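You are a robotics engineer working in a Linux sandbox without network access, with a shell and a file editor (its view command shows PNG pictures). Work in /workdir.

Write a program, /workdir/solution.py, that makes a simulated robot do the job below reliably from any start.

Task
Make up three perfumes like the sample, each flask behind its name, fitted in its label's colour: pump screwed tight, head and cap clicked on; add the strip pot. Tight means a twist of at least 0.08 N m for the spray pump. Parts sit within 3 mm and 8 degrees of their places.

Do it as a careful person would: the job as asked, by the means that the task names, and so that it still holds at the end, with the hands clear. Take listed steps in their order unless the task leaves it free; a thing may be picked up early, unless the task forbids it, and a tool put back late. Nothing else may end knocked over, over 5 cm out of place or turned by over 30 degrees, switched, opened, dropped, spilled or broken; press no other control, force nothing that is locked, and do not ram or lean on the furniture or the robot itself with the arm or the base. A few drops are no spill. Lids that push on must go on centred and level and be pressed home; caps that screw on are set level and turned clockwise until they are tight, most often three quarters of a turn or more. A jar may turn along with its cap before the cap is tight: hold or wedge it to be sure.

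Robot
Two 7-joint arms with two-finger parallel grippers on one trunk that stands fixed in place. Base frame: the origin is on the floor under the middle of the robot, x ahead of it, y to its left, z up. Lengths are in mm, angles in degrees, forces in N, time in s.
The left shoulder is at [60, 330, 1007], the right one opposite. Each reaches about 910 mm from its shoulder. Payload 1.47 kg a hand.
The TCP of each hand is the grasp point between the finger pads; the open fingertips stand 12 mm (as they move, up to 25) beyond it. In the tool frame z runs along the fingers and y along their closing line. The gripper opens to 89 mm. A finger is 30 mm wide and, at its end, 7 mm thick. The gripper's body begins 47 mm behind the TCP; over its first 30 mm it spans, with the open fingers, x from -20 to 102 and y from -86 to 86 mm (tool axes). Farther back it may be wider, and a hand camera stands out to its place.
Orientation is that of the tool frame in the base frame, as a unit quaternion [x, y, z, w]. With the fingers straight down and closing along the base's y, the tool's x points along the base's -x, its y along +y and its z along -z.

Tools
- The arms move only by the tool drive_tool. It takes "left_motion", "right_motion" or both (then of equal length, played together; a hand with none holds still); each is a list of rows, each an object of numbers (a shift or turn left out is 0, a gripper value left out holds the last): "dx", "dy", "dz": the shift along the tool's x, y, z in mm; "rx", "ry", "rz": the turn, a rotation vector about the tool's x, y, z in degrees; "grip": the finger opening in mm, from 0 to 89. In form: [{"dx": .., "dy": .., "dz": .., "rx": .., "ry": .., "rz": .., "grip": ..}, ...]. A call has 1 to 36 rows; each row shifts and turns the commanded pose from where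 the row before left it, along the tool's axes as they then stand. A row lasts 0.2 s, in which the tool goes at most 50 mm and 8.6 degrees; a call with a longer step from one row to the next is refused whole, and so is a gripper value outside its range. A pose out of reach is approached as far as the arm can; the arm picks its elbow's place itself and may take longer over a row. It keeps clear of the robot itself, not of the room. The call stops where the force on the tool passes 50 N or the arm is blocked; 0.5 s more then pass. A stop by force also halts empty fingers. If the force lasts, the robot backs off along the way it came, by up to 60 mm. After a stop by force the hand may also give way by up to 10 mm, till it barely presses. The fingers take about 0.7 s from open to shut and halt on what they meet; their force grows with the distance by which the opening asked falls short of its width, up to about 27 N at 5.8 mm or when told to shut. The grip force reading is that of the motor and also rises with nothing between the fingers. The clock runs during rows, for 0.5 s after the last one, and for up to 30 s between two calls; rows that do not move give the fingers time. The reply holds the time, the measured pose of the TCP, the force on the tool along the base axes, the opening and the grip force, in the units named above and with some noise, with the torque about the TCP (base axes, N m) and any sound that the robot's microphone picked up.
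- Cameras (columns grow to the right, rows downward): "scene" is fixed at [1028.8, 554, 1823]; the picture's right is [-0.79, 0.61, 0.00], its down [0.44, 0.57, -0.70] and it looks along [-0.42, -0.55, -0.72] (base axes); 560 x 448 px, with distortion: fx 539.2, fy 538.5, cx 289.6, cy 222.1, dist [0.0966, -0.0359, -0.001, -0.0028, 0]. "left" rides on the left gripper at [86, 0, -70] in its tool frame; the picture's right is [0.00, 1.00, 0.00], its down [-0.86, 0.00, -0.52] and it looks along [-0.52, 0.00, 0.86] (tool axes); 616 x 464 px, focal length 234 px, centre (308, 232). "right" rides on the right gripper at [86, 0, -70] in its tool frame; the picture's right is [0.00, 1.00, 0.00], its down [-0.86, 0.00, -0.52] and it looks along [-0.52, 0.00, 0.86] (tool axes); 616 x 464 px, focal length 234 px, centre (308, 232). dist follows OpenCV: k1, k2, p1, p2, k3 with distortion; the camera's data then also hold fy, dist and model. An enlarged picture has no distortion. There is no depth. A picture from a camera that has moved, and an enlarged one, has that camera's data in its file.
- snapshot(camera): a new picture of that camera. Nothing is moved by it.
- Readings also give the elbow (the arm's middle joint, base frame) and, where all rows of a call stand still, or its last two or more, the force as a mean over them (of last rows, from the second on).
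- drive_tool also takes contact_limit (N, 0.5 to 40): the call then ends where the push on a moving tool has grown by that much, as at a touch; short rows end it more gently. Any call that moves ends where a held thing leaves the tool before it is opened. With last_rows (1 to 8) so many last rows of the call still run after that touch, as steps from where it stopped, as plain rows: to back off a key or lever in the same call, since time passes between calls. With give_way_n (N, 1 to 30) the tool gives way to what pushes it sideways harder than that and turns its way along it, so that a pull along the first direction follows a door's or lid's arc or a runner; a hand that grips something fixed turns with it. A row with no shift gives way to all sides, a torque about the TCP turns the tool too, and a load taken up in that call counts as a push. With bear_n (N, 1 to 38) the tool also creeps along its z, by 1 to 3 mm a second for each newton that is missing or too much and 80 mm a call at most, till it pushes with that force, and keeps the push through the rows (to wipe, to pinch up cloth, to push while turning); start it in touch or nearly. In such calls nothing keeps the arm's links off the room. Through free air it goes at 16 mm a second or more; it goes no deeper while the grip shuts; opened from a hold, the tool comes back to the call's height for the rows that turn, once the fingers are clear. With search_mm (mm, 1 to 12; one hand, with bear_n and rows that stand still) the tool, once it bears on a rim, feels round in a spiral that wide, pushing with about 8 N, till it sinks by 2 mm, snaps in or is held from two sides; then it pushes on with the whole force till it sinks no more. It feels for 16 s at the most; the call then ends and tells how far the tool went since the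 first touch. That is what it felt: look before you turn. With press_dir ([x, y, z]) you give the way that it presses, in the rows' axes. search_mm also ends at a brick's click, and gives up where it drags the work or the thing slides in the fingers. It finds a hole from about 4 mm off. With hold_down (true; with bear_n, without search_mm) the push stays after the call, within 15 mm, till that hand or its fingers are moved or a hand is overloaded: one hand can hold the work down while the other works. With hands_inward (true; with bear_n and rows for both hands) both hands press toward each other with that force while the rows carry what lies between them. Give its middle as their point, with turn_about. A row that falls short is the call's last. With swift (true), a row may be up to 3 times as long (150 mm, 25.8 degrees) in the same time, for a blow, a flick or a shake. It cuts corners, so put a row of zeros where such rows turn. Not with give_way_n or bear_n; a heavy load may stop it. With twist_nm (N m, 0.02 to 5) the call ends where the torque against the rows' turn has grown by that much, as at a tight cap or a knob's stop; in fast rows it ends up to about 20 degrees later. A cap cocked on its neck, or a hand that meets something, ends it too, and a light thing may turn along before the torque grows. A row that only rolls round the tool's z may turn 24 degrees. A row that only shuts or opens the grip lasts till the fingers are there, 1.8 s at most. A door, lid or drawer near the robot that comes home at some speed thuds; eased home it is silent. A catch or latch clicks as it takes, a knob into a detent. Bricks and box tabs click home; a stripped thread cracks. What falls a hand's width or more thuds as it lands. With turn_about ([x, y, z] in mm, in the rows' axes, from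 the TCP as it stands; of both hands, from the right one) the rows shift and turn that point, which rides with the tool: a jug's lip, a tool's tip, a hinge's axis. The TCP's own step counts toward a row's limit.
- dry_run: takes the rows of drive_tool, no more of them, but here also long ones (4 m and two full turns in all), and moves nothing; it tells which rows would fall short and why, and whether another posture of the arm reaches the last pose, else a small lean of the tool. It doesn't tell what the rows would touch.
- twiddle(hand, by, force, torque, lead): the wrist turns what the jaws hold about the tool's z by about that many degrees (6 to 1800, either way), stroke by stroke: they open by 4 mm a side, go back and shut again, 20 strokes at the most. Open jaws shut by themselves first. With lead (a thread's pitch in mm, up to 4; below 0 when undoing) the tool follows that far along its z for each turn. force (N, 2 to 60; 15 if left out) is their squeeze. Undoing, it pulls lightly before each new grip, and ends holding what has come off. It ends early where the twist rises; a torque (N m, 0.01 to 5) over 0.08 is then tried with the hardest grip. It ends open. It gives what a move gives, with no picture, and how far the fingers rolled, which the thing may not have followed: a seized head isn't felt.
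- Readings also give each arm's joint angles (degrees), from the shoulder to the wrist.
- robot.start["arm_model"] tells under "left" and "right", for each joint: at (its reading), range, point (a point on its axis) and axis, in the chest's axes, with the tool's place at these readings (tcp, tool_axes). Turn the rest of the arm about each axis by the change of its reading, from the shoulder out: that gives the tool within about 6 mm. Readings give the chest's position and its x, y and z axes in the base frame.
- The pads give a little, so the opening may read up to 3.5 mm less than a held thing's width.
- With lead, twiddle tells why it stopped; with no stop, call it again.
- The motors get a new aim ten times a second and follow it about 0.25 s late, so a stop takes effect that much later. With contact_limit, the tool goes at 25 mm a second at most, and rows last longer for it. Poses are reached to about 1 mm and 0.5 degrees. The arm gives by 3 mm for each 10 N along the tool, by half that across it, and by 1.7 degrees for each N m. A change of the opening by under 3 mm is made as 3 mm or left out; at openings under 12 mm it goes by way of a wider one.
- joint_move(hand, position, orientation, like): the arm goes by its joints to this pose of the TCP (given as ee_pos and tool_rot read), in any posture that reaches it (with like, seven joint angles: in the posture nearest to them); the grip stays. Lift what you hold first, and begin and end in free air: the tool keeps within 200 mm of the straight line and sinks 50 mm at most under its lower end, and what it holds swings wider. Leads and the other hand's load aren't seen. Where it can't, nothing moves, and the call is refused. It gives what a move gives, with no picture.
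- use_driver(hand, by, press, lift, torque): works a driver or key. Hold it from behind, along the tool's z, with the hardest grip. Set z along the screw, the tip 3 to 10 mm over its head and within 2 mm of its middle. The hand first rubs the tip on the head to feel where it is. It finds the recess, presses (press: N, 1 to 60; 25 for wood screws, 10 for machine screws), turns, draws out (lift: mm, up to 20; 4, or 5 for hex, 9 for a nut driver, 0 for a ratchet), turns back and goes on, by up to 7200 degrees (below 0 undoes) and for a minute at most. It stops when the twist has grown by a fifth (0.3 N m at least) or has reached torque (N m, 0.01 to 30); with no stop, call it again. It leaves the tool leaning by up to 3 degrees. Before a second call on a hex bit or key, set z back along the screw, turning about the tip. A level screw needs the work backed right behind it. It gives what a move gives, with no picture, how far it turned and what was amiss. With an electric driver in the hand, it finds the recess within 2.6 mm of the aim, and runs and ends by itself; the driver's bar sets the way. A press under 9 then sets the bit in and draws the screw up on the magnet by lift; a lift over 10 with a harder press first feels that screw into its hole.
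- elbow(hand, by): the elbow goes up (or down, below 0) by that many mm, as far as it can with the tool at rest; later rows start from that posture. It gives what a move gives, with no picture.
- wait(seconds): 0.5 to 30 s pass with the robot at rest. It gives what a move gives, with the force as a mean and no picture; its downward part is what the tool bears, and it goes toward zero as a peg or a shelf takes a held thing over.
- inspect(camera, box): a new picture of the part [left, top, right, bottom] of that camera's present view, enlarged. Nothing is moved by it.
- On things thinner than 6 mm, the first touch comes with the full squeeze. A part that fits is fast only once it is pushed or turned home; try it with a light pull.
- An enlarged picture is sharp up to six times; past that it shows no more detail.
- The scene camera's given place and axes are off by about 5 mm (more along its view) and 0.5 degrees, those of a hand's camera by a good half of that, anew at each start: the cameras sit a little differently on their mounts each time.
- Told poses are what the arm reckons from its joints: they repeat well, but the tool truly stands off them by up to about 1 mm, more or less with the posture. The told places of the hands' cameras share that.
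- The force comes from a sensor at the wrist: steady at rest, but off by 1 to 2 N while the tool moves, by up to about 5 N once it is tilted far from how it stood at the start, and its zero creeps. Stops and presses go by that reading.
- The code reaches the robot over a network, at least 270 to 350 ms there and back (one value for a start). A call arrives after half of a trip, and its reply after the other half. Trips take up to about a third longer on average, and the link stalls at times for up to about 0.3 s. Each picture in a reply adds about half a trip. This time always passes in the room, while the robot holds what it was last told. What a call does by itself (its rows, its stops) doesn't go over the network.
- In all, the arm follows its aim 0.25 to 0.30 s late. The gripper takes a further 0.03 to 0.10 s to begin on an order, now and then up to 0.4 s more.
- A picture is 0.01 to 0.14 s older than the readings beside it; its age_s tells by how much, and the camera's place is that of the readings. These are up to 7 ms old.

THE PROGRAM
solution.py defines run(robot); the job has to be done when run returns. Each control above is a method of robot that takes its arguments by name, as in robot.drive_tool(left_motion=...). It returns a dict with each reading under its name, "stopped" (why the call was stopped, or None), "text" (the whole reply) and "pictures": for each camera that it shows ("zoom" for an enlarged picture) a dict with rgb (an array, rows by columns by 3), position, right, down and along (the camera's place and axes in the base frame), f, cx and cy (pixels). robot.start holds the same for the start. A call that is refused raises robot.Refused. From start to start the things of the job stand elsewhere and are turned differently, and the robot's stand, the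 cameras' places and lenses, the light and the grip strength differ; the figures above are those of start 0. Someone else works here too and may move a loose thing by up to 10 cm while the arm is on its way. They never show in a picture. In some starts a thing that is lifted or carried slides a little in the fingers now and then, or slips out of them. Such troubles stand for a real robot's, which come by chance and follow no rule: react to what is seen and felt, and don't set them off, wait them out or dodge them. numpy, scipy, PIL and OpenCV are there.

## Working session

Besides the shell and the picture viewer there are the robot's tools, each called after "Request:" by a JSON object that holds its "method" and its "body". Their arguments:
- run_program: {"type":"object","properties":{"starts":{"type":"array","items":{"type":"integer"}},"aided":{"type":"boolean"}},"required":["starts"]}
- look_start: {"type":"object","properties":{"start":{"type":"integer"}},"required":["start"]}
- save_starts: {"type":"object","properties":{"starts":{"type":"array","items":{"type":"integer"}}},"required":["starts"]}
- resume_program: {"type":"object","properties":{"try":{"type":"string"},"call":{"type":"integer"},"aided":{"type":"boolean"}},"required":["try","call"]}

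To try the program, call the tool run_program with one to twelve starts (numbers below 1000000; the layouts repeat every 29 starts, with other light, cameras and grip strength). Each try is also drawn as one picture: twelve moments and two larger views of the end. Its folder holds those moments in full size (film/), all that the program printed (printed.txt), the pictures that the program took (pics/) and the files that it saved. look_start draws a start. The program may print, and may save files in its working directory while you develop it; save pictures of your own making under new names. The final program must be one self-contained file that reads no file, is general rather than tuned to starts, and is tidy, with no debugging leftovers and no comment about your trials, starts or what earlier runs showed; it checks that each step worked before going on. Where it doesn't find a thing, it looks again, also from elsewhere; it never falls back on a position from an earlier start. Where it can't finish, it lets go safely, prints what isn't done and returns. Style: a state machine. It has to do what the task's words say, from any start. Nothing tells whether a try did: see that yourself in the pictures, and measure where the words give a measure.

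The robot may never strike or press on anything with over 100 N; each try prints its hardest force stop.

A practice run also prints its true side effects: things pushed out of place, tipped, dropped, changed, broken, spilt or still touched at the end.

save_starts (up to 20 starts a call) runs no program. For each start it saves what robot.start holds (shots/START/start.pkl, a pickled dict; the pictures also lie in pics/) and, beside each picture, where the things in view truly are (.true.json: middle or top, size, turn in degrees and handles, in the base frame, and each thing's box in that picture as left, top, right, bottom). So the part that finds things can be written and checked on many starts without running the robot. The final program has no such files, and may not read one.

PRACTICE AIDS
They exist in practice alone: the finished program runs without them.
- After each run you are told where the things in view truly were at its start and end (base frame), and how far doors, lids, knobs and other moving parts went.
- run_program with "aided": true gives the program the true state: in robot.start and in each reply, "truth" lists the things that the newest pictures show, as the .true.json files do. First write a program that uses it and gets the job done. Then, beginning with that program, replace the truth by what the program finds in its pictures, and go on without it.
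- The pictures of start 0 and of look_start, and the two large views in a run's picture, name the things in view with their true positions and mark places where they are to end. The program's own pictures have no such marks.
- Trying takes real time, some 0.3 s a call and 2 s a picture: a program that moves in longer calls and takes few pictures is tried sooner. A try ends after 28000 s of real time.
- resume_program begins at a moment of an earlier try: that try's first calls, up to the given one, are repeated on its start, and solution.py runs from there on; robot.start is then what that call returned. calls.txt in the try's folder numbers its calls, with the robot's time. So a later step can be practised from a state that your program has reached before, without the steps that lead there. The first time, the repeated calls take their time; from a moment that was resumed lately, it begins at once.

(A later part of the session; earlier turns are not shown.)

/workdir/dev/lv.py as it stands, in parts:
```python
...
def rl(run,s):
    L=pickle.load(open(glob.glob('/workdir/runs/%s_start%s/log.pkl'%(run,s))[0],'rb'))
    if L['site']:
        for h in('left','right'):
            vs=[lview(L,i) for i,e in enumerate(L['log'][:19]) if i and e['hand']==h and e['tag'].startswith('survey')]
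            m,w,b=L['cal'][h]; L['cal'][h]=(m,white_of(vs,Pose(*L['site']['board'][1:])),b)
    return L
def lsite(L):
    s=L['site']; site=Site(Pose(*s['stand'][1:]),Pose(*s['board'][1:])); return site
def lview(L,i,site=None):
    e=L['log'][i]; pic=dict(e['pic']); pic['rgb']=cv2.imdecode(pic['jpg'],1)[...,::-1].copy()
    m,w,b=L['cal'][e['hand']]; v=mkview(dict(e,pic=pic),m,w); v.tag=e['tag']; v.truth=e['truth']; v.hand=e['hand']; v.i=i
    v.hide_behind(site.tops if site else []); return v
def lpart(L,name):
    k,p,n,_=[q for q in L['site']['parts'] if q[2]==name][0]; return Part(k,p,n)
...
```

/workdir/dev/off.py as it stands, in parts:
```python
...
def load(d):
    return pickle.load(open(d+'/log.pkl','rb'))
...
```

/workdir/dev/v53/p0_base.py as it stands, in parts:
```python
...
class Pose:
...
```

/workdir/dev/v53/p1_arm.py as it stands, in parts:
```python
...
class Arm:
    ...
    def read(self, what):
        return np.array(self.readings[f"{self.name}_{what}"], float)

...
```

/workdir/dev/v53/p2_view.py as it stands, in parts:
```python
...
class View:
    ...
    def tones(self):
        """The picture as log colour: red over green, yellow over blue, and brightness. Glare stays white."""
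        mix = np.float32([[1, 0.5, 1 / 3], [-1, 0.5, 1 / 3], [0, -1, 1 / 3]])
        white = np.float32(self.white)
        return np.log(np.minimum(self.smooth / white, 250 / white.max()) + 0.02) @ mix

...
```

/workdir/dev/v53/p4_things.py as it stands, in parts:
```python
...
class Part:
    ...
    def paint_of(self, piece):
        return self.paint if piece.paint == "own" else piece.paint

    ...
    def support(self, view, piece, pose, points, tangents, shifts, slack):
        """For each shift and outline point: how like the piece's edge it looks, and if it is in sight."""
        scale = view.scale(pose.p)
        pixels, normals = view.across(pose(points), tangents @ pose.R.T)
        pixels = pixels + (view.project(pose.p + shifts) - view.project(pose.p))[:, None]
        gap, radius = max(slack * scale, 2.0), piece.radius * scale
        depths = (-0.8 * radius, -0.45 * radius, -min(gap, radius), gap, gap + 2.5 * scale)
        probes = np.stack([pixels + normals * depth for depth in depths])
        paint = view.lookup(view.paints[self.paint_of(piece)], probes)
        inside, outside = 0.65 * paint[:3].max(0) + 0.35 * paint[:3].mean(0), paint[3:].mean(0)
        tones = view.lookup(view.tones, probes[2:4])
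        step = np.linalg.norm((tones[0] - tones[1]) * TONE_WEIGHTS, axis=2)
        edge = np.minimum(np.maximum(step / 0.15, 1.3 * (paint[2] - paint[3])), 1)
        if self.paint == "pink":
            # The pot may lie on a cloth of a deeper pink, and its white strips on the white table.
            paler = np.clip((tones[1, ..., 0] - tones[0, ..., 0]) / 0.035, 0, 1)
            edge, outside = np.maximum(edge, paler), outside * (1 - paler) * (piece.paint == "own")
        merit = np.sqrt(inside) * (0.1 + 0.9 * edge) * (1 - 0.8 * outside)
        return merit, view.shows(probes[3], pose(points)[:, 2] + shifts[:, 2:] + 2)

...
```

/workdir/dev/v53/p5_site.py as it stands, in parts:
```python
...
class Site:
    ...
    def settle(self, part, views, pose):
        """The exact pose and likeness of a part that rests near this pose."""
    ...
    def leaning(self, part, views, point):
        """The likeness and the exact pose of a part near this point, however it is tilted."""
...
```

View /workdir/v/m.png

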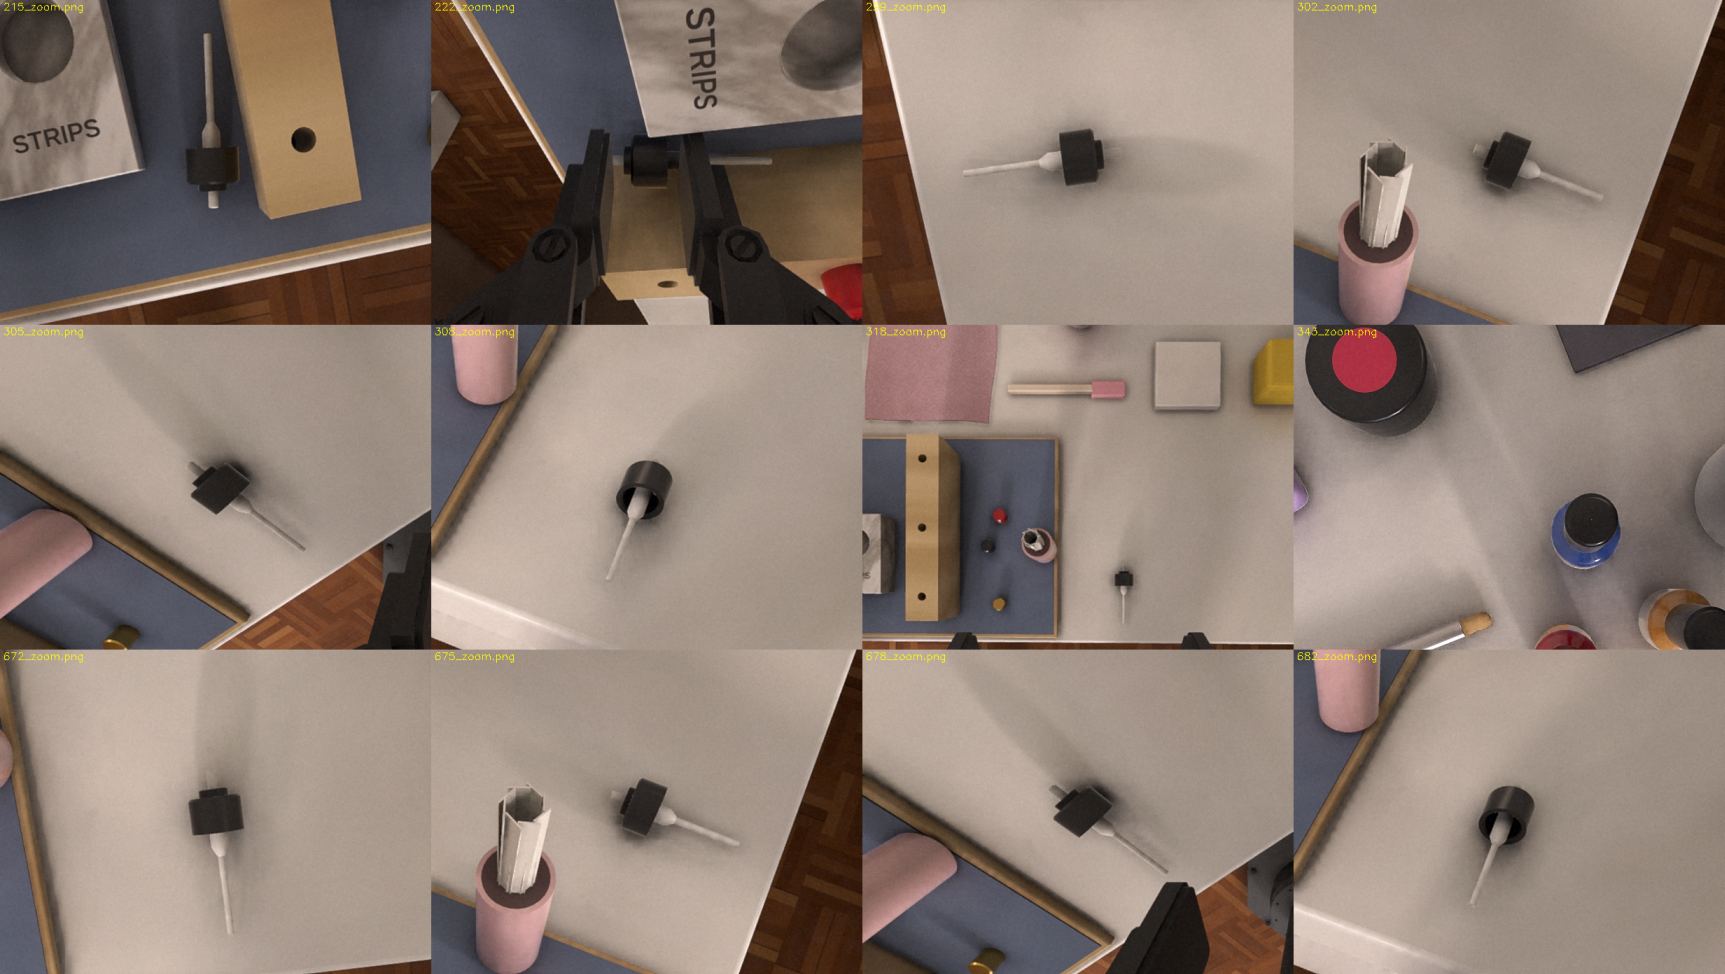

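```bash
cd /workdir/dev; cat off.py | head -60; cat > t69.py <<'E'
import pickle,glob,numpy as np,sys
rows=[]
for d in sorted(glob.glob('/workdir/runs/0[345]*/log.pkl')):
    if d[14:17]<'036': continue
    try: L=pickle.load(open(d,'rb'))
    except Exception as e: continue
    N=L['notes']
    for k,n in enumerate(N):
        if n[2]=='look':
            name,score,pose=n[3],n[4],n[6]
            s2=None
            if k+1<len(N) and N[k+1][2]=='around': s2=(round(float(N[k+1][5]),2),round(float(N[k+1][6]),2))
            T=L['log'][n[1]]['truth']
            if T is None: continue
            kind=name.split()[-1]
            T=T if isinstance(T,list) else T.get('things',T)
            ds=[np.linalg.norm(np.array(t['middle'])[:2]-pose[1][:2]) for t in T if 'middle' in t and t['name'].split()[-1]==kind]
            dist=min(ds,default=999)
            if score<0.7 or dist>25: rows.append((name,round(float(score),2),s2,int(dist),pose[1].round().tolist(),d[14:-8],n[1]))
for r in sorted(rows,key=lambda r:(r[3]>25,r[0],r[1])): print(*r)
E
python3 t69.py
```

```text
import glob,pickle,sys,time,os
src=''.join(open(f).read() for f in sorted(glob.glob('/workdir/dev/'+os.environ.get('V','.')+'/p[0-9]*.py')))
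note=lambda *a:None
exec(compile(src,'sol','exec'))
np.set_printoptions(precision=2,suppress=True,linewidth=160)
def load(d):
    return pickle.load(open(d+'/log.pkl','rb'))
def mkview(e,mount=np.zeros(6),white=np.full(3,170.)):
    h=e['hand']; r=e['read']
    v=View(e['pic'],Pose(np.array(r[h+'_ee_pos']),Rotation.from_quat(r[h+'_tool_rot']).as_matrix()),r[h+'_opening'],mount,white); v.rgb=e['pic']['rgb']; return v
DIRS=sorted(glob.glob('/workdir/runs/015*'))+['/workdir/runs/014_start4']

def views(d,sel=lambda e:True):
    cal=pickle.load(open('/workdir/dev/cal.pkl','rb')); out=[]
    for i,e in enumerate(load(d)['log']):
        if sel(e):
            m,p,yaw,w=cal[d,e['hand']]; v=mkview(e,m,w); v.tag=e['tag']; v.truth=e['truth']; v.stand=upright(p,yaw); v.hand=e['hand']; v.i=i; out.append(v)
    return out
def D(s): return [d for d in DIRS if d.endswith('start%d'%s)][0]
def sheet(ims,cols,sc=1.0,name='m'):
    h=max(i.shape[0] for i in ims); w=max(i.shape[1] for i in ims)
    ims=[cv2.resize(cv2.copyMakeBorder(np.ascontiguousarray(i),0,h-i.shape[0],0,w-i.shape[1],0),None,fx=sc,fy=sc,interpolation=cv2.INTER_AREA) for i in ims]
    while len(ims)%cols: ims.append(np.zeros_like(ims[0]))
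    cv2.imwrite('/workdir/v/%s.png'%name,np.vstack([np.hstack(ims[i:i+cols]) for i in range(0,len(ims),cols)])[...,::-1])
black cap 0.72 (0.76, 0.77) 999 [563.0, 149.0, 783.0] 043_start207 132
black cap 0.73 (0.75, 0.75) 999 [561.0, 150.0, 782.0] 044_start265 106
black cap 0.73 None 999 [632.0, 164.0, 783.0] 054_start284 77
black cap 0.74 None 999 [732.0, 173.0, 783.0] 043_start205 144
black cap 0.75 None 999 [618.0, 281.0, 783.0] 036_start253 68
black cap 0.75 (0.71, 0.71) 999 [611.0, 200.0, 783.0] 044_start206 116
black cap 0.75 (0.76, 0.77) 999 [609.0, 192.0, 783.0] 044_start209 125
black cap 0.76 None 999 [630.0, 226.0, 782.0] 042_start265 174
black cap 0.76 (0.78, 0.83) 999 [623.0, 178.0, 783.0] 048_start277 79
black cap 0.76 None 999 [607.0, 322.0, 783.0] 048_start281 73
black cap 0.76 (0.78, 0.77) 999 [560.0, 151.0, 783.0] 054_start294 67
black cap 0.77 None 999 [626.0, 164.0, 782.0] 036_start255 58
black cap 0.77 None 999 [732.0, 173.0, 783.0] 044_start205 119
black cap 0.78 None 999 [736.0, 168.0, 783.0] 042_start263 57
black cap 0.79 None 999 [608.0, 98.0, 783.0] 036_start248 67
black cap 0.79 None 999 [677.0, 146.0, 782.0] 042_start263 73
black cap 0.79 None 999 [654.0, 231.0, 783.0] 042_start268 120
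black cap 0.79 (0.8, 0.8) 999 [663.0, 149.0, 783.0] 054_start283 95
black cap 0.8 None 999 [652.0, 167.0, 782.0] 039_start248 171
black cap 0.8 None 999 [633.0, 221.0, 782.0] 043_start207 115
black cap 0.8 None 999 [630.0, 226.0, 783.0] 044_start265 83
black cap 0.81 None 999 [603.0, 325.0, 782.0] 036_start252 60
black cap 0.82 None 999 [608.0, 201.0, 783.0] 042_start264 66
black cap 0.82 None 999 [633.0, 221.0, 782.0] 054_start294 58
black cap 0.83 None 999 [663.0, 284.0, 783.0] 043_start206 154
black cap 0.84 None 999 [651.0, 172.0, 783.0] 036_start248 57
black cap 0.85 None 999 [662.0, 290.0, 783.0] 044_start206 107
black cap 0.85 (0.84, 0.86) 999 [610.0, 101.0, 783.0] 048_start277 66
black cap 0.88 None 999 [652.0, 168.0, 783.0] 048_start277 57
black cap 0.89 None 999 [696.0, 234.0, 783.0] 042_start254 56
black cap 0.9 None 999 [696.0, 234.0, 783.0] 039_start254 137
black cap 0.9 None 999 [696.0, 234.0, 782.0] 054_start283 66
black cap 0.91 None 999 [662.0, 284.0, 782.0] 042_start264 57
black cap 0.98 None 999 [609.0, 97.0, 786.0] 043_start209 208
black cap 0.98 None 999 [658.0, 329.0, 778.0] 054_start283 77
black cap 0.99 None 999 [665.0, 269.0, 786.0] 054_start286 53
black cap 0.99 None 999 [616.0, 217.0, 786.0] 054_start288 55
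black cap 1.0 None 999 [615.0, 168.0, 786.0] 036_start250 187
black cap 1.0 None 999 [667.0, 218.0, 786.0] 036_start251 55
black cap 1.0 None 999 [666.0, 268.0, 786.0] 036_start256 55
black cap 1.0 None 999 [665.0, 268.0, 786.0] 036_start257 53
black cap 1.0 None 999 [615.0, 218.0, 786.0] 036_start258 58
black cap 1.0 None 999 [616.0, 218.0, 786.0] 036_start259 55
black cap 1.0 None 999 [616.0, 167.0, 786.0] 039_start241 72
black cap 1.0 None 999 [715.0, 217.0, 786.0] 039_start243 217
black cap 1.0 None 999 [617.0, 318.0, 786.0] 042_start260 83
black cap 1.0 None 999 [665.0, 118.0, 786.0] 042_start261 53
black cap 1.0 None 999 [666.0, 267.0, 786.0] 042_start262 58
black cap 1.0 None 999 [616.0, 268.0, 786.0] 042_start266 53
black cap 1.0 None 999 [665.0, 267.0, 786.0] 042_start269 55
black cap 1.0 None 999 [615.0, 168.0, 786.0] 042_start270 672
black cap 1.0 None 999 [616.0, 217.0, 786.0] 043_start200 122
black cap 1.0 None 999 [616.0, 218.0, 786.0] 043_start201 97
black cap 1.0 None 999 [616.0, 318.0, 786.0] 043_start202 91
black cap 1.0 None 999 [665.0, 269.0, 786.0] 043_start204 95
black cap 1.0 None 999 [615.0, 267.0, 786.0] 043_start208 89
black cap 1.0 None 999 [616.0, 217.0, 786.0] 043_start209 186
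black cap 1.0 None 999 [665.0, 118.0, 786.0] 044_start203 165
black cap 1.0 None 999 [615.0, 218.0, 786.0] 044_start209 112
black cap 1.0 None 999 [616.0, 217.0, 786.0] 044_start267 155
black cap 1.0 None 999 [665.0, 268.0, 786.0] 054_start285 55
black cap 1.0 None 999 [615.0, 218.0, 786.0] 054_start287 61
black cap 1.0 None 999 [615.0, 217.0, 786.0] 054_start296 59
black head 0.99 None 999 [636.0, -305.0, 774.0] 036_start251 43
black head 0.99 None 999 [587.0, -256.0, 774.0] 036_start253 54
black head 0.99 None 999 [637.0, -256.0, 774.0] 036_start256 43
black head 0.99 None 999 [606.0, -203.0, 774.0] 036_start260 51
black head 0.99 None 999 [587.0, -356.0, 774.0] 039_start241 62
black head 0.99 None 999 [673.0, -289.0, 774.0] 039_start243 206
black head 0.99 None 999 [688.0, -305.0, 774.0] 039_start254 114
black head 0.99 None 999 [758.0, -348.0, 774.0] 039_start254 127
black head 0.99 None 999 [688.0, -305.0, 774.0] 042_start254 43
black head 0.99 None 999 [590.0, -214.0, 774.0] 042_start260 73
black head 0.99 None 999 [639.0, -240.0, 774.0] 042_start264 43
black head 0.99 None 999 [605.0, -268.0, 774.0] 042_start266 43
black head 0.99 None 999 [519.0, -235.0, 774.0] 043_start202 84
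black head 0.99 None 999 [588.0, -305.0, 774.0] 043_start207 96
black head 0.99 None 999 [605.0, -268.0, 774.0] 043_start208 79
black head 0.99 None 999 [587.0, -304.0, 774.0] 044_start267 145
black head 0.99 None 999 [650.0, -340.0, 774.0] 054_start283 57
black head 0.99 None 999 [588.0, -356.0, 774.0] 054_start284 52
black head 0.99 None 999 [637.0, -255.0, 774.0] 054_start286 43
black head 0.99 None 999 [600.0, -312.0, 774.0] 054_start288 43
black head 0.99 None 999 [588.0, -305.0, 774.0] 054_start296 49
black head 1.0 None 999 [637.0, -355.0, 774.0] 036_start248 43
black head 1.0 None 999 [588.0, -356.0, 774.0] 036_start250 51
black head 1.0 None 999 [587.0, -205.0, 774.0] 036_start252 46
black head 1.0 None 999 [587.0, -356.0, 774.0] 036_start255 46
black head 1.0 None 999 [637.0, -256.0, 774.0] 036_start257 43
black head 1.0 None 999 [587.0, -305.0, 774.0] 036_start258 46
black head 1.0 None 999 [600.0, -311.0, 774.0] 036_start259 43
black head 1.0 None 999 [637.0, -355.0, 774.0] 039_start248 166
black head 1.0 None 999 [639.0, -390.0, 774.0] 042_start261 43
black head 1.0 None 999 [652.0, -241.0, 774.0] 042_start262 46
black head 1.0 None 999 [686.0, -355.0, 774.0] 042_start263 43
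black head 1.0 None 999 [589.0, -306.0, 774.0] 042_start265 169
black head 1.0 None 999 [638.0, -308.0, 774.0] 042_start268 108
black head 1.0 None 999 [637.0, -254.0, 774.0] 042_start269 43
black head 1.0 None 999 [587.0, -355.0, 774.0] 042_start270 662
black head 1.0 None 999 [588.0, -305.0, 774.0] 043_start200 110
black head 1.0 None 999 [601.0, -313.0, 774.0] 043_start201 85
black head 1.0 None 999 [590.0, -214.0, 774.0] 043_start202 71
black head 1.0 None 999 [652.0, -241.0, 774.0] 043_start204 83
black head 1.0 None 999 [687.0, -356.0, 774.0] 043_start205 130
black head 1.0 None 999 [640.0, -240.0, 774.0] 043_start206 140
black head 1.0 None 999 [587.0, -305.0, 774.0] 043_start209 183
black head 1.0 None 999 [640.0, -390.0, 774.0] 044_start203 162
black head 1.0 None 999 [687.0, -355.0, 774.0] 044_start205 105
black head 1.0 None 999 [639.0, -240.0, 774.0] 044_start206 93
black head 1.0 None 999 [587.0, -305.0, 774.0] 044_start209 102
black head 1.0 None 999 [590.0, -306.0, 774.0] 044_start265 71
black head 1.0 None 999 [637.0, -356.0, 774.0] 048_start277 43
black head 1.0 None 999 [587.0, -205.0, 774.0] 048_start281 56
black head 1.0 None 999 [687.0, -305.0, 774.0] 054_start283 43
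black head 1.0 None 999 [637.0, -256.0, 774.0] 054_start285 43
black head 1.0 None 999 [587.0, -306.0, 774.0] 054_start287 49
black head 1.0 None 999 [587.0, -305.0, 774.0] 054_start294 46
black pump 0.0 None 999 [943.0, 405.0, 771.0] 036_start254 48
black pump 0.0 None 999 [939.0, 415.0, 771.0] 036_start254 82
black pump 0.0 None 999 [927.0, 400.0, 771.0] 036_start254 108
black pump 0.0 None 999 [880.0, 300.0, 771.0] 039_start245 229
black pump 0.0 None 999 [882.0, 307.0, 771.0] 039_start245 311
black pump 0.0 None 999 [892.0, 304.0, 771.0] 039_start245 352
black pump 0.0 None 999 [884.0, 299.0, 771.0] 039_start245 370
black pump 0.0 None 999 [877.0, 302.0, 771.0] 039_start245 388
black pump 0.0 None 999 [893.0, 303.0, 771.0] 039_start245 423
black pump 0.0 None 999 [892.0, 308.0, 771.0] 039_start245 441
black pump 0.0 None 999 [843.0, 358.0, 771.0] 039_start250 88
black pump 0.0 None 999 [825.0, 351.0, 771.0] 039_start250 128
black pump 0.0 None 999 [840.0, 357.0, 771.0] 039_start250 164
black pump 0.0 None 999 [843.0, 511.0, 771.0] 039_start260 181
black pump 0.0 None 999 [830.0, 503.0, 771.0] 039_start260 249
black pump 0.0 None 999 [849.0, 409.0, 771.0] 043_start209 156
black pump 0.0 None 999 [874.0, 401.0, 771.0] 044_start268 134
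black pump 0.0 None 999 [889.0, 406.0, 771.0] 044_start268 169
black pump 0.0 None 999 [830.0, 360.0, 771.0] 044_start270 96
black pump 0.12 None 999 [569.0, -58.0, 782.0] 044_start270 150
black pump 0.13 None 999 [896.0, 393.0, 771.0] 036_start254 73
black pump 0.15 None 999 [917.0, 388.0, 771.0] 036_start254 91
black pump 0.15 None 999 [903.0, 389.0, 771.0] 036_start254 117
black pump 0.15 None 999 [799.0, 336.0, 771.0] 044_start270 137
black pump 0.16 None 999 [832.0, 393.0, 771.0] 044_start268 152
black pump 0.16 None 999 [800.0, 337.0, 771.0] 044_start270 84
black pump 0.17 None 999 [800.0, 337.0, 771.0] 039_start250 137
black pump 0.18 None 999 [833.0, 392.0, 771.0] 044_start268 64
black pump 0.19 None 999 [849.0, 388.0, 771.0] 044_start268 143
black pump 0.22 None 999 [859.0, 385.0, 771.0] 044_start268 113
black pump 0.26 None 999 [808.0, 335.0, 771.0] 039_start250 181
black pump 0.26 (0.15, 0.46) 999 [657.0, -156.0, 801.0] 044_start268 122
black pump 0.27 None 999 [568.0, -74.0, 801.0] 044_start270 117
black pump 0.28 None 999 [809.0, 486.0, 771.0] 039_start260 232
black pump 0.31 None 999 [807.0, 335.0, 771.0] 039_start250 111
black pump 0.31 None 999 [807.0, 486.0, 771.0] 039_start260 215
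black pump 0.36 (0.18, 0.48) 999 [569.0, -62.0, 801.0] 044_start270 146
black pump 0.37 (0.15, 0.31) 999 [808.0, 334.0, 771.0] 044_start270 105
black pump 0.54 None 999 [804.0, 330.0, 771.0] 039_start250 154
black pump 0.59 (0.63, 0.89) 999 [602.0, -239.0, 779.0] 044_start205 87
black pump 0.59 None 999 [662.0, -13.0, 782.0] 045_start267 125
black pump 0.6 (0.53, 0.64) 999 [662.0, -14.0, 779.0] 045_start267 109
black pump 0.6 (0.6, 0.57) 999 [662.0, -14.0, 781.0] 045_start267 157
black pump 0.6 (0.61, 0.59) 999 [662.0, -14.0, 782.0] 045_start267 165
black pump 0.61 (0.53, 0.53) 999 [537.0, -459.0, 771.0] 043_start209 165
black pump 0.62 (0.6, 0.58) 999 [662.0, -14.0, 782.0] 045_start267 181
black pump 0.62 (0.62, 0.6) 999 [662.0, -14.0, 782.0] 045_start267 189
black pump 0.63 (0.15, 0.31) 999 [805.0, 330.0, 771.0] 044_start270 159
black pump 0.65 (0.53, 0.53) 999 [537.0, -459.0, 771.0] 043_start209 70
black pump 0.65 (0.61, 0.61) 999 [642.0, -514.0, 771.0] 044_start205 96
black pump 0.66 (0.62, 0.61) 999 [663.0, -14.0, 781.0] 045_start267 141
black pump 0.67 None 999 [607.0, 76.0, 835.0] 039_start260 119
black pump 0.67 (0.63, 0.64) 999 [662.0, -14.0, 782.0] 045_start267 117
black pump 0.7 None 999 [608.0, 76.0, 835.0] 039_start260 172
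black pump 0.7 (0.51, 0.51) 999 [616.0, -401.0, 771.0] 043_start204 54
black pump 0.7 (0.55, 0.54) 999 [616.0, -400.0, 771.0] 043_start204 74
black pump 0.7 (0.6, 0.61) 999 [657.0, -515.0, 771.0] 043_start205 121
black pump 0.7 (0.57, 0.58) 999 [616.0, -401.0, 771.0] 046_start262 40
black pump 0.71 None 999 [614.0, -401.0, 771.0] 042_start262 40
black pump 0.71 (0.56, 0.56) 999 [615.0, -397.0, 771.0] 045_start262 40
black pump 0.71 (0.64, 0.64) 999 [662.0, -14.0, 781.0] 045_start267 133
black pump 0.72 None 999 [603.0, -124.0, 801.0] 039_start245 289
black pump 0.72 None 999 [662.0, -13.0, 782.0] 045_start267 173
black pump 0.72 None 999 [662.0, -13.0, 782.0] 045_start267 197
black pump 0.73 None 999 [601.0, -124.0, 801.0] 039_start245 182
black pump 0.73 None 999 [603.0, -123.0, 801.0] 039_start245 258
black pump 0.73 None 999 [565.0, -154.0, 801.0] 044_start265 59
black pump 0.73 None 999 [662.0, -13.0, 781.0] 045_start267 149
black pump 0.76 None 999 [541.0, -132.0, 822.0] 039_start260 80
black pump 0.77 None 999 [607.0, 75.0, 835.0] 039_start260 101
black pump 0.79 None 999 [574.0, 136.0, 779.0] 036_start258 40
black pump 0.79 None 999 [606.0, 75.0, 835.0] 039_start260 136
black pump 0.79 None 999 [550.0, -271.0, 779.0] 046_start267 34
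black pump 0.81 (0.7, 0.72) 999 [744.0, -309.0, 779.0] 044_start203 100
black pump 0.81 (0.84, 0.86) 999 [621.0, 34.0, 779.0] 044_start203 121
black pump 0.81 None 999 [550.0, -271.0, 779.0] 044_start267 98
black pump 0.81 None 999 [550.0, -271.0, 779.0] 045_start267 34
black pump 0.82 None 999 [550.0, -271.0, 779.0] 045_start238 34
black pump 0.83 None 999 [550.0, -271.0, 779.0] 042_start267 34
black pump 0.83 None 999 [550.0, -271.0, 779.0] 046_start238 34
black pump 0.83 (0.83, 0.84) 999 [571.0, 136.0, 779.0] 054_start287 40
black pump 0.84 None 999 [595.0, -158.0, 779.0] 043_start204 48
black pump 0.84 None 999 [550.0, -272.0, 779.0] 044_start209 53
black pump 0.84 None 999 [550.0, -272.0, 779.0] 046_start209 34
black pump 0.85 (0.8, 0.81) 999 [573.0, 134.0, 779.0] 043_start200 88
black pump 0.85 None 999 [550.0, -272.0, 779.0] 043_start209 53
black pump 0.85 None 999 [595.0, -158.0, 779.0] 045_start262 34
black pump 0.85 None 999 [595.0, -157.0, 779.0] 046_start262 34
black pump 0.86 None 999 [512.0, -219.0, 779.0] 036_start258 34
black pump 0.86 None 999 [595.0, -157.0, 779.0] 042_start262 34
black pump 0.88 None 999 [550.0, -271.0, 779.0] 054_start296 34
black pump 0.89 None 999 [513.0, -220.0, 779.0] 054_start287 34
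black pump 0.9 (0.84, 0.84) 999 [670.0, 150.0, 779.0] 043_start200 101
black pump 0.92 None 999 [513.0, -219.0, 779.0] 043_start200 76
< truncated lines 236-1193 >
...999 [626.0, -196.0, 793.0] 043_start207 180
strip pot 0.86 None 999 [734.0, -408.0, 775.0] 055_start283 19
strip pot 0.86 (0.8, 0.79) 999 [645.0, -447.0, 775.0] 055_start284 44
strip pot 0.87 None 999 [650.0, -488.0, 775.0] 036_start254 162
strip pot 0.87 None 999 [734.0, -408.0, 775.0] 054_start283 101
strip pot 0.88 None 999 [675.0, -463.0, 793.0] 042_start261 61
strip pot 0.88 (0.81, 0.82) 999 [645.0, -153.0, 793.0] 043_start206 169
strip pot 0.88 (0.79, 0.79) 999 [774.0, -294.0, 775.0] 055_start260 44
strip pot 0.88 None 999 [609.0, -347.0, 775.0] 055_start271 30
strip pot 0.89 None 999 [776.0, -410.0, 785.0] 042_start268 171
strip pot 0.89 None 999 [708.0, -367.0, 793.0] 043_start207 169
strip pot 0.89 (0.83, 0.83) 999 [669.0, -202.0, 793.0] 044_start268 203
strip pot 0.89 None 999 [655.0, -415.0, 785.0] 055_start272 19
strip pot 0.89 (0.82, 0.8) 999 [656.0, -414.0, 785.0] 055_start272 30
strip pot 0.89 (0.86, 0.86) 999 [644.0, -476.0, 775.0] 055_start272 44
strip pot 0.9 None 999 [715.0, -64.0, 793.0] 036_start257 61
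strip pot 0.9 None 999 [547.0, -418.0, 793.0] 039_start241 102
strip pot 0.9 None 999 [729.0, -361.0, 785.0] 042_start260 93
strip pot 0.9 None 999 [633.0, -392.0, 793.0] 042_start263 77
strip pot 0.9 None 999 [675.0, -463.0, 793.0] 043_start203 134
strip pot 0.9 None 999 [675.0, -463.0, 793.0] 044_start203 173
strip pot 0.9 None 999 [776.0, -410.0, 785.0] 044_start268 192
strip pot 0.91 None 999 [656.0, -413.0, 785.0] 039_start243 222
strip pot 0.91 None 999 [729.0, -361.0, 785.0] 039_start260 309
strip pot 0.91 None 999 [533.0, -298.0, 793.0] 042_start266 188
strip pot 0.91 None 999 [516.0, -346.0, 793.0] 042_start267 225
strip pot 0.91 None 999 [547.0, -418.0, 793.0] 042_start270 676
strip pot 0.91 (0.8, 0.79) 999 [602.0, -561.0, 785.0] 043_start203 159
strip pot 0.91 (0.83, 0.83) 999 [710.0, -561.0, 785.0] 043_start203 201
strip pot 0.91 None 999 [533.0, -298.0, 793.0] 043_start208 111
strip pot 0.91 None 999 [516.0, -346.0, 793.0] 044_start209 134
strip pot 0.91 None 999 [516.0, -346.0, 793.0] 044_start267 163
strip pot 0.91 None 999 [517.0, -346.0, 793.0] 054_start296 67
strip pot 0.91 None 999 [729.0, -361.0, 785.0] 055_start260 19
strip pot 0.91 (0.85, 0.85) 999 [609.0, -445.0, 775.0] 055_start278 49
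strip pot 0.92 None 999 [721.0, -405.0, 793.0] 036_start250 191
strip pot 0.92 None 999 [566.0, -315.0, 793.0] 036_start256 65
strip pot 0.92 None 999 [729.0, -361.0, 785.0] 036_start260 308
strip pot 0.92 None 999 [654.0, 252.0, 793.0] 036_start260 341
strip pot 0.92 None 999 [764.0, -466.0, 793.0] 039_start245 457
strip pot 0.92 None 999 [721.0, -405.0, 793.0] 039_start250 204
strip pot 0.92 None 999 [650.0, -304.0, 793.0] 042_start262 66
strip pot 0.92 None 999 [710.0, -368.0, 793.0] 042_start265 182
strip pot 0.92 None 999 [676.0, -342.0, 793.0] 043_start200 130
strip pot 0.92 (0.8, 0.8) 999 [600.0, -561.0, 785.0] 043_start203 173
strip pot 0.92 None 999 [601.0, -560.0, 785.0] 043_start203 187
strip pot 0.92 None 999 [649.0, -304.0, 793.0] 043_start204 103
strip pot 0.92 None 999 [516.0, -346.0, 793.0] 043_start209 225
strip pot 0.92 None 999 [547.0, -418.0, 793.0] 044_start270 187
strip pot 0.92 None 999 [730.0, -238.0, 793.0] 048_start277 84
strip pot 0.92 None 999 [565.0, -315.0, 793.0] 054_start285 65
strip pot 0.92 (0.83, 0.83) 999 [537.0, -322.0, 775.0] 055_start275 41
strip pot 0.92 (0.79, 0.79) 999 [684.0, -366.0, 785.0] 055_start281 30
strip pot 0.93 None 999 [730.0, -237.0, 793.0] 036_start248 71
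strip pot 0.93 None 999 [674.0, -340.0, 793.0] 036_start258 66
strip pot 0.93 None 999 [549.0, -360.0, 785.0] 036_start260 319
strip pot 0.93 None 999 [552.0, -309.0, 775.0] 036_start260 330
strip pot 0.93 None 999 [663.0, 460.0, 785.0] 036_start260 352
strip pot 0.93 None 999 [664.0, 460.0, 785.0] 036_start260 374
strip pot 0.93 None 999 [663.0, 462.0, 785.0] 036_start260 385
strip pot 0.93 None 999 [554.0, 459.0, 785.0] 036_start260 407
strip pot 0.93 None 999 [555.0, 460.0, 785.0] 036_start260 418
strip pot 0.93 None 999 [555.0, 459.0, 785.0] 036_start260 429
strip pot 0.93 None 999 [662.0, 461.0, 785.0] 036_start260 440
strip pot 0.93 None 999 [730.0, -237.0, 793.0] 039_start248 200
strip pot 0.93 None 999 [674.0, -367.0, 785.0] 042_start264 70
strip pot 0.93 None 999 [729.0, -361.0, 785.0] 043_start202 101
strip pot 0.93 None 999 [633.0, -393.0, 793.0] 043_start205 154
strip pot 0.93 None 999 [673.0, -368.0, 785.0] 043_start206 158
strip pot 0.93 None 999 [633.0, -393.0, 793.0] 044_start205 129
strip pot 0.93 None 999 [673.0, -368.0, 785.0] 044_start206 121
strip pot 0.93 None 999 [709.0, -368.0, 793.0] 044_start265 111
strip pot 0.93 None 999 [715.0, -63.0, 793.0] 054_start286 61
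strip pot 0.93 None 999 [674.0, -341.0, 793.0] 054_start287 69
strip pot 0.93 None 999 [707.0, -367.0, 793.0] 054_start294 72
strip pot 0.93 None 999 [557.0, -345.0, 775.0] 055_start260 50
strip pot 0.93 None 999 [569.0, -334.0, 785.0] 055_start275 19
strip pot 0.93 None 999 [685.0, -365.0, 785.0] 055_start281 19
strip pot 0.93 None 999 [649.0, -293.0, 783.0] 057_start312 22
strip pot 0.94 None 999 [685.0, -365.0, 785.0] 036_start252 68
strip pot 0.94 None 999 [554.0, 458.0, 785.0] 036_start260 363
strip pot 0.94 None 999 [553.0, 460.0, 785.0] 036_start260 396
strip pot 0.94 None 999 [685.0, -365.0, 785.0] 048_start281 81
strip pot 0.95 None 999 [527.0, -313.0, 775.0] 055_start275 30
strip pot 0.96 None 999 [584.0, 155.0, 783.0] 036_start259 66
strip pot 0.97 None 999 [569.0, 83.0, 783.0] 039_start250 218
strip pot 0.97 None 999 [660.0, -295.0, 783.0] 042_start254 70
strip pot 0.98 None 999 [632.0, 157.0, 783.0] 036_start251 66
strip pot 0.98 None 999 [730.0, -369.0, 783.0] 039_start250 215
strip pot 0.98 None 999 [670.0, -298.0, 783.0] 039_start254 151
strip pot 0.98 None 999 [603.0, -244.0, 783.0] 042_start269 66
strip pot 0.99 None 999 [584.0, 208.0, 783.0] 036_start253 79
strip pot 0.99 None 999 [574.0, 156.0, 783.0] 043_start201 108
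strip pot 0.99 None 999 [741.0, 147.0, 783.0] 044_start206 164
strip pot 0.99 None 999 [583.0, 155.0, 783.0] 054_start288 66
yellow glass flask 0.0 None 999 [601.0, 137.0, 802.0] 036_start260 177
yellow glass flask 0.66 None 999 [604.0, -10.0, 802.0] 042_start270 552
yellow glass flask 0.69 None 999 [604.0, -9.0, 802.0] 042_start270 106
yellow glass flask 0.69 None 999 [605.0, -9.0, 802.0] 042_start270 497
yellow glass flask 0.72 None 999 [604.0, -9.0, 802.0] 042_start270 167
yellow glass flask 0.72 None 999 [605.0, -9.0, 802.0] 042_start270 607
yellow glass flask 0.73 None 999 [623.0, 65.0, 794.0] 042_start270 49
yellow glass flask 0.73 None 999 [605.0, -9.0, 802.0] 042_start270 222
yellow glass flask 0.73 None 999 [605.0, -9.0, 802.0] 042_start270 277
yellow glass flask 0.74 None 999 [562.0, -126.0, 787.0] 036_start260 187
yellow glass flask 0.74 None 999 [562.0, -126.0, 787.0] 036_start260 188
yellow glass flask 0.74 None 999 [562.0, -126.0, 787.0] 036_start260 189
yellow glass flask 0.74 None 999 [562.0, -126.0, 787.0] 036_start260 191
yellow glass flask 0.74 None 999 [562.0, -126.0, 787.0] 036_start260 193
yellow glass flask 0.74 None 999 [562.0, -126.0, 787.0] 036_start260 195
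yellow glass flask 0.74 None 999 [605.0, -9.0, 802.0] 042_start270 332
yellow glass flask 0.74 None 999 [605.0, -9.0, 802.0] 042_start270 387
yellow glass flask 0.74 None 999 [605.0, -9.0, 802.0] 042_start270 442
yellow glass flask 0.75 None 999 [562.0, -126.0, 787.0] 036_start260 190
yellow glass flask 0.75 None 999 [562.0, -126.0, 787.0] 036_start260 192
yellow glass flask 0.75 None 999 [562.0, -126.0, 787.0] 036_start260 194
yellow glass flask 0.77 None 999 [562.0, -127.0, 787.0] 036_start260 186
yellow glass flask 0.79 None 999 [623.0, 66.0, 787.0] 042_start270 38
yellow glass flask 0.93 (0.9, 0.9) 999 [654.0, 50.0, 781.0] 044_start270 56
yellow glass flask 0.93 None 999 [660.0, 95.0, 781.0] 044_start270 66
yellow glass flask 0.94 None 999 [607.0, 164.0, 794.0] 036_start253 38
yellow glass flask 0.94 None 999 [651.0, 186.0, 794.0] 036_start256 27
yellow glass flask 0.94 None 999 [667.0, 51.0, 794.0] 042_start261 27
yellow glass flask 0.94 None 999 [615.0, 140.0, 794.0] 043_start209 38
yellow glass flask 0.94 None 999 [616.0, 140.0, 794.0] 045_start236 27
yellow glass flask 0.94 None 999 [615.0, 139.0, 794.0] 046_start209 27
yellow glass flask 0.94 None 999 [616.0, 140.0, 794.0] 046_start236 27
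yellow glass flask 0.95 None 999 [666.0, 139.0, 794.0] 036_start251 27
yellow glass flask 0.95 None 999 [619.0, 173.0, 794.0] 036_start253 27
yellow glass flask 0.95 None 999 [716.0, 139.0, 794.0] 036_start254 27
yellow glass flask 0.95 None 999 [634.0, 89.0, 794.0] 039_start241 46
yellow glass flask 0.95 None 999 [713.0, 156.0, 794.0] 039_start243 46
yellow glass flask 0.95 None 999 [716.0, 139.0, 794.0] 039_start254 27
yellow glass flask 0.95 None 999 [617.0, 239.0, 794.0] 039_start260 46
yellow glass flask 0.95 None 999 [634.0, 89.0, 794.0] 040_start241 27
yellow glass flask 0.95 None 999 [713.0, 156.0, 794.0] 040_start243 27
yellow glass flask 0.95 None 999 [716.0, 139.0, 794.0] 040_start254 27
yellow glass flask 0.95 None 999 [617.0, 239.0, 794.0] 040_start260 27
yellow glass flask 0.95 None 999 [716.0, 139.0, 794.0] 041_start254 27
yellow glass flask 0.95 None 999 [617.0, 239.0, 794.0] 041_start260 27
yellow glass flask 0.95 None 999 [716.0, 140.0, 794.0] 042_start254 27
yellow glass flask 0.95 None 999 [715.0, 88.0, 794.0] 042_start263 27
yellow glass flask 0.95 None 999 [665.0, 190.0, 794.0] 042_start264 27
yellow glass flask 0.95 None 999 [597.0, 178.0, 794.0] 042_start266 27
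yellow glass flask 0.95 None 999 [616.0, 139.0, 794.0] 042_start267 27
yellow glass flask 0.95 None 999 [664.0, 137.0, 794.0] 042_start268 63
yellow glass flask 0.95 None 999 [633.0, 90.0, 794.0] 042_start270 27
yellow glass flask 0.95 None 999 [616.0, 240.0, 794.0] 043_start202 34
yellow glass flask 0.95 None 999 [596.0, 177.0, 794.0] 043_start208 48
yellow glass flask 0.95 None 999 [597.0, 155.0, 794.0] 043_start208 59
yellow glass flask 0.95 None 999 [615.0, 140.0, 794.0] 044_start209 34
yellow glass flask 0.95 None 999 [650.0, 149.0, 794.0] 044_start267 76
yellow glass flask 0.95 None 999 [617.0, 240.0, 794.0] 045_start260 38
yellow glass flask 0.95 None 999 [616.0, 139.0, 794.0] 045_start267 27
yellow glass flask 0.95 None 999 [618.0, 240.0, 794.0] 046_start260 27
yellow glass flask 0.95 None 999 [649.0, 194.0, 794.0] 046_start262 27
yellow glass flask 0.95 None 999 [616.0, 89.0, 794.0] 054_start284 27
yellow glass flask 0.95 None 999 [651.0, 186.0, 794.0] 054_start285 27
yellow glass flask 0.95 None 999 [616.0, 140.0, 794.0] 054_start294 27
yellow glass flask 0.96 None 999 [670.0, 80.0, 794.0] 036_start248 27
yellow glass flask 0.96 None 999 [615.0, 238.0, 794.0] 036_start252 27
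yellow glass flask 0.96 None 999 [615.0, 88.0, 794.0] 036_start255 27
yellow glass flask 0.96 None 999 [672.0, 208.0, 794.0] 036_start257 27
yellow glass flask 0.96 None 999 [615.0, 140.0, 794.0] 036_start258 27
yellow glass flask 0.96 None 999 [618.0, 210.0, 794.0] 039_start242 27
yellow glass flask 0.96 None 999 [704.0, 43.0, 802.0] 039_start243 80
yellow glass flask 0.96 None 999 [670.0, 79.0, 794.0] 039_start248 27
yellow glass flask 0.96 None 999 [670.0, 80.0, 794.0] 040_start248 27
yellow glass flask 0.96 None 999 [616.0, 89.0, 794.0] 040_start250 27
yellow glass flask 0.96 None 999 [617.0, 210.0, 794.0] 041_start242 27
yellow glass flask 0.96 None 999 [670.0, 79.0, 794.0] 041_start248 27
yellow glass flask 0.96 None 999 [617.0, 239.0, 794.0] 042_start260 57
yellow glass flask 0.96 None 999 [648.0, 194.0, 794.0] 042_start262 27
yellow glass flask 0.96 None 999 [616.0, 140.0, 794.0] 042_start265 27
yellow glass flask 0.96 None 999 [616.0, 139.0, 794.0] 043_start200 47
yellow glass flask 0.96 None 999 [661.0, 139.0, 794.0] 043_start201 49
yellow glass flask 0.96 None 999 [667.0, 51.0, 794.0] 043_start203 46
yellow glass flask 0.96 None 999 [710.0, 190.0, 794.0] 043_start206 69
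yellow glass flask 0.96 None 999 [667.0, 51.0, 794.0] 044_start203 47
yellow glass flask 0.96 None 999 [665.0, 190.0, 794.0] 044_start206 45
yellow glass flask 0.96 None 999 [616.0, 140.0, 794.0] 044_start265 34
yellow glass flask 0.96 None 999 [616.0, 139.0, 794.0] 044_start267 47
yellow glass flask 0.96 None 999 [665.0, 140.0, 794.0] 044_start268 34
yellow glass flask 0.96 None 999 [634.0, 89.0, 794.0] 044_start270 45
yellow glass flask 0.96 None 999 [648.0, 194.0, 794.0] 045_start262 27
yellow glass flask 0.96 None 999 [616.0, 140.0, 794.0] 045_start265 27
yellow glass flask 0.96 None 999 [616.0, 140.0, 794.0] 046_start265 27
yellow glass flask 0.96 None 999 [616.0, 139.0, 794.0] 046_start267 27
yellow glass flask 0.96 None 999 [615.0, 240.0, 794.0] 048_start281 27
yellow glass flask 0.96 None 999 [716.0, 140.0, 794.0] 054_start283 27
yellow glass flask 0.96 None 999 [671.0, 209.0, 794.0] 054_start286 27
yellow glass flask 0.96 None 999 [615.0, 140.0, 794.0] 054_start287 27
yellow glass flask 0.96 None 999 [616.0, 139.0, 794.0] 054_start288 27
yellow glass flask 0.96 None 999 [615.0, 139.0, 794.0] 054_start296 27
yellow glass flask 0.97 None 999 [615.0, 89.0, 794.0] 036_start250 27
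yellow glass flask 0.97 None 999 [615.0, 140.0, 794.0] 036_start259 27
yellow glass flask 0.97 None 999 [617.0, 239.0, 794.0] 036_start260 27
yellow glass flask 0.97 None 999 [653.0, 55.0, 794.0] 039_start245 65
yellow glass flask 0.97 None 999 [653.0, -57.0, 802.0] 039_start245 80
yellow glass flask 0.97 None 999 [615.0, 89.0, 794.0] 039_start250 27
yellow glass flask 0.97 None 999 [652.0, 55.0, 794.0] 041_start245 27
yellow glass flask 0.97 None 999 [616.0, 89.0, 794.0] 041_start250 27
yellow glass flask 0.97 None 999 [666.0, 190.0, 794.0] 042_start269 27
yellow glass flask 0.97 None 999 [616.0, 140.0, 794.0] 043_start201 38
yellow glass flask 0.97 None 999 [658.0, 6.0, 794.0] 043_start203 57
yellow glass flask 0.97 None 999 [648.0, 195.0, 794.0] 043_start204 41
yellow glass flask 0.97 None 999 [665.0, 190.0, 794.0] 043_start206 47
yellow glass flask 0.97 None 999 [616.0, 141.0, 794.0] 043_start207 49
yellow glass flask 0.97 None 999 [614.0, 102.0, 794.0] 043_start207 60
yellow glass flask 0.97 None 999 [665.0, 5.0, 794.0] 044_start203 62
yellow glass flask 0.97 None 999 [630.0, 210.0, 794.0] 044_start206 60
yellow glass flask 0.97 None 999 [614.0, 141.0, 794.0] 045_start238 27
yellow glass flask 0.97 None 999 [616.0, 140.0, 794.0] 046_start207 27
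yellow glass flask 0.97 None 999 [670.0, 81.0, 794.0] 048_start277 27
yellow glass flask 0.98 None 999 [654.0, -58.0, 802.0] 039_start245 227
yellow glass flask 0.98 None 999 [715.0, 90.0, 794.0] 043_start205 51
yellow glass flask 0.98 None 999 [760.0, 88.0, 794.0] 043_start205 76
yellow glass flask 0.98 None 999 [715.0, 90.0, 794.0] 044_start205 54
yellow glass flask 0.98 None 999 [760.0, 88.0, 794.0] 044_start205 69
yellow glass flask 0.98 None 999 [614.0, 141.0, 794.0] 046_start238 27
```

```bash
cd /workdir/dev; mkdir -p v54; cp p[0-9]*.py v54/; python3 - <<'E'
s=open('p4_things.py').read()
old='''        if self.paint == "pink":
            # The pot may lie on a cloth of a deeper pink, and its white strips on the white table.
            paler = np.clip((tones[1, ..., 0] - tones[0, ..., 0]) / 0.035, 0, 1)
            edge, outside = np.maximum(edge, paler), outside * (1 - paler) * (piece.paint == "own")
'''
new=old+'''        elif self.kind == "pump" and self.paint_of(piece) in ("white", "black"):
            # On the white table, the tube is only a little lighter, and a black collar has a grey shadow.
            distinct = np.clip((tones[0, ..., 2] - tones[1, ..., 2]) / (0.15 if piece.paint == "white" else -0.6), 0, 1)
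            edge, outside = np.maximum(edge, distinct), outside * (1 - distinct)
'''
assert old in s
open('p4_things.py','w').write(s.replace(old,new))
E
cat > t70.py <<'E'
from lv import *
from multiprocessing import Pool
C=[('043',204,54),('043',204,74),('046',262,40),('045',262,40),('043',209,70),('043',209,165),('044',205,96),('043',205,121),('045',267,109),('045',267,157),('044',203,100),
   ('044',270,159),('044',270,105),('044',270,146),('044',268,122),('039',250,154),('039',250,111),('039',260,215),('044',268,113)]
def f(c):
    r,s,i=c; L=rl(r,s); site=lsite(L); N=L['notes']
    k=[k for k,n in enumerate(N) if n[2]=='look' and n[1]==i][0]; n=N[k]; part=lpart(L,n[3]); site.parts=[part]
    pose=Pose(*n[6][1:]); v=[lview(L,i,site)]; sc,p=site.settle(part,v,pose); out='%s %.2f>%.2f'%(c,n[4],sc)
    if N[k+1][2]=='around':
        v+=[lview(L,j,site) for j in range(i+1,N[k+1][1]+1)]
        out+=' rest %.2f>%.2f lean %.2f>%.2f'%(N[k+1][5],site.settle(part,v,p)[0],N[k+1][6],site.leaning(part,v,p.p)[0])
    return out
print(*Pool(8).map(f,C),sep='\n')
E
python3 t70.py
```

```text
('043', 204, 54) 0.70>0.91 rest 0.51>0.68 lean 0.51>0.73
('043', 204, 74) 0.70>0.91 rest 0.55>0.75 lean 0.54>0.77
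('046', 262, 40) 0.70>0.88 rest 0.57>0.76 lean 0.58>0.76
('045', 262, 40) 0.71>0.88 rest 0.56>0.73 lean 0.56>0.75
('043', 209, 70) 0.65>0.94 rest 0.53>0.76 lean 0.53>0.76
('043', 209, 165) 0.61>0.93 rest 0.53>0.76 lean 0.53>0.77
('044', 205, 96) 0.65>0.85 rest 0.61>0.83 lean 0.61>0.84
('043', 205, 121) 0.70>0.89 rest 0.60>0.80 lean 0.61>0.81
('045', 267, 109) 0.60>0.65 rest 0.53>0.54 lean 0.64>0.60
('045', 267, 157) 0.60>0.63 rest 0.60>0.57 lean 0.57>0.55
('044', 203, 100) 0.81>0.81 rest 0.70>0.70 lean 0.72>0.42
('044', 270, 159) 0.63>0.59 rest 0.15>0.13 lean 0.31>0.33
('044', 270, 105) 0.37>0.60 rest 0.15>0.15 lean 0.31>0.34
('044', 270, 146) 0.36>0.35 rest 0.18>0.20 lean 0.48>0.49
('044', 268, 122) 0.26>0.36 rest 0.15>0.16 lean 0.46>0.59
('039', 250, 154) 0.54>0.59
('039', 250, 111) 0.31>0.59
('039', 260, 215) 0.31>0.62
('044', 268, 113) 0.22>0.59
```

```bash
cd /workdir/dev; cp p4_things.py /tmp/p4_both.py; python3 - <<'E'
s=open('v53/p4_things.py').read()
old='''            edge, outside = np.maximum(edge, paler), outside * (1 - paler) * (piece.paint == "own")
'''
new=old+'''        elif piece.paint == "white":
            # A pump's tube is only a little lighter than the white table.
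            lighter = np.clip((tones[0, ..., 2] - tones[1, ..., 2]) / 0.12, 0, 1)
            edge, outside = np.maximum(edge, lighter), outside * (1 - lighter)
'''
open('p4_things.py','w').write(s.replace(old,new))
E
python3 t70.py
```

```text
('043', 204, 54) 0.70>0.92 rest 0.51>0.64 lean 0.51>0.68
('043', 204, 74) 0.70>0.92 rest 0.55>0.72 lean 0.54>0.73
('046', 262, 40) 0.70>0.88 rest 0.57>0.73 lean 0.58>0.72
('045', 262, 40) 0.71>0.89 rest 0.56>0.70 lean 0.56>0.71
('043', 209, 70) 0.65>0.87 rest 0.53>0.72 lean 0.53>0.71
('043', 209, 165) 0.61>0.80 rest 0.53>0.71 lean 0.53>0.72
('044', 205, 96) 0.65>0.86 rest 0.61>0.83 lean 0.61>0.83
('043', 205, 121) 0.70>0.92 rest 0.60>0.81 lean 0.61>0.82
('045', 267, 109) 0.60>0.64 rest 0.53>0.50 lean 0.64>0.59
('045', 267, 157) 0.60>0.63 rest 0.60>0.57 lean 0.57>0.55
('044', 203, 100) 0.81>0.80 rest 0.70>0.69 lean 0.72>0.41
('044', 270, 159) 0.63>0.59 rest 0.15>0.13 lean 0.31>0.31
('044', 270, 105) 0.37>0.60 rest 0.15>0.15 lean 0.31>0.33
('044', 270, 146) 0.36>0.37 rest 0.18>0.20 lean 0.48>0.53
('044', 268, 122) 0.26>0.36 rest 0.15>0.17 lean 0.46>0.50
('039', 250, 154) 0.54>0.59
('039', 250, 111) 0.31>0.59
('039', 260, 215) 0.31>0.64
('044', 268, 113) 0.22>0.59
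```

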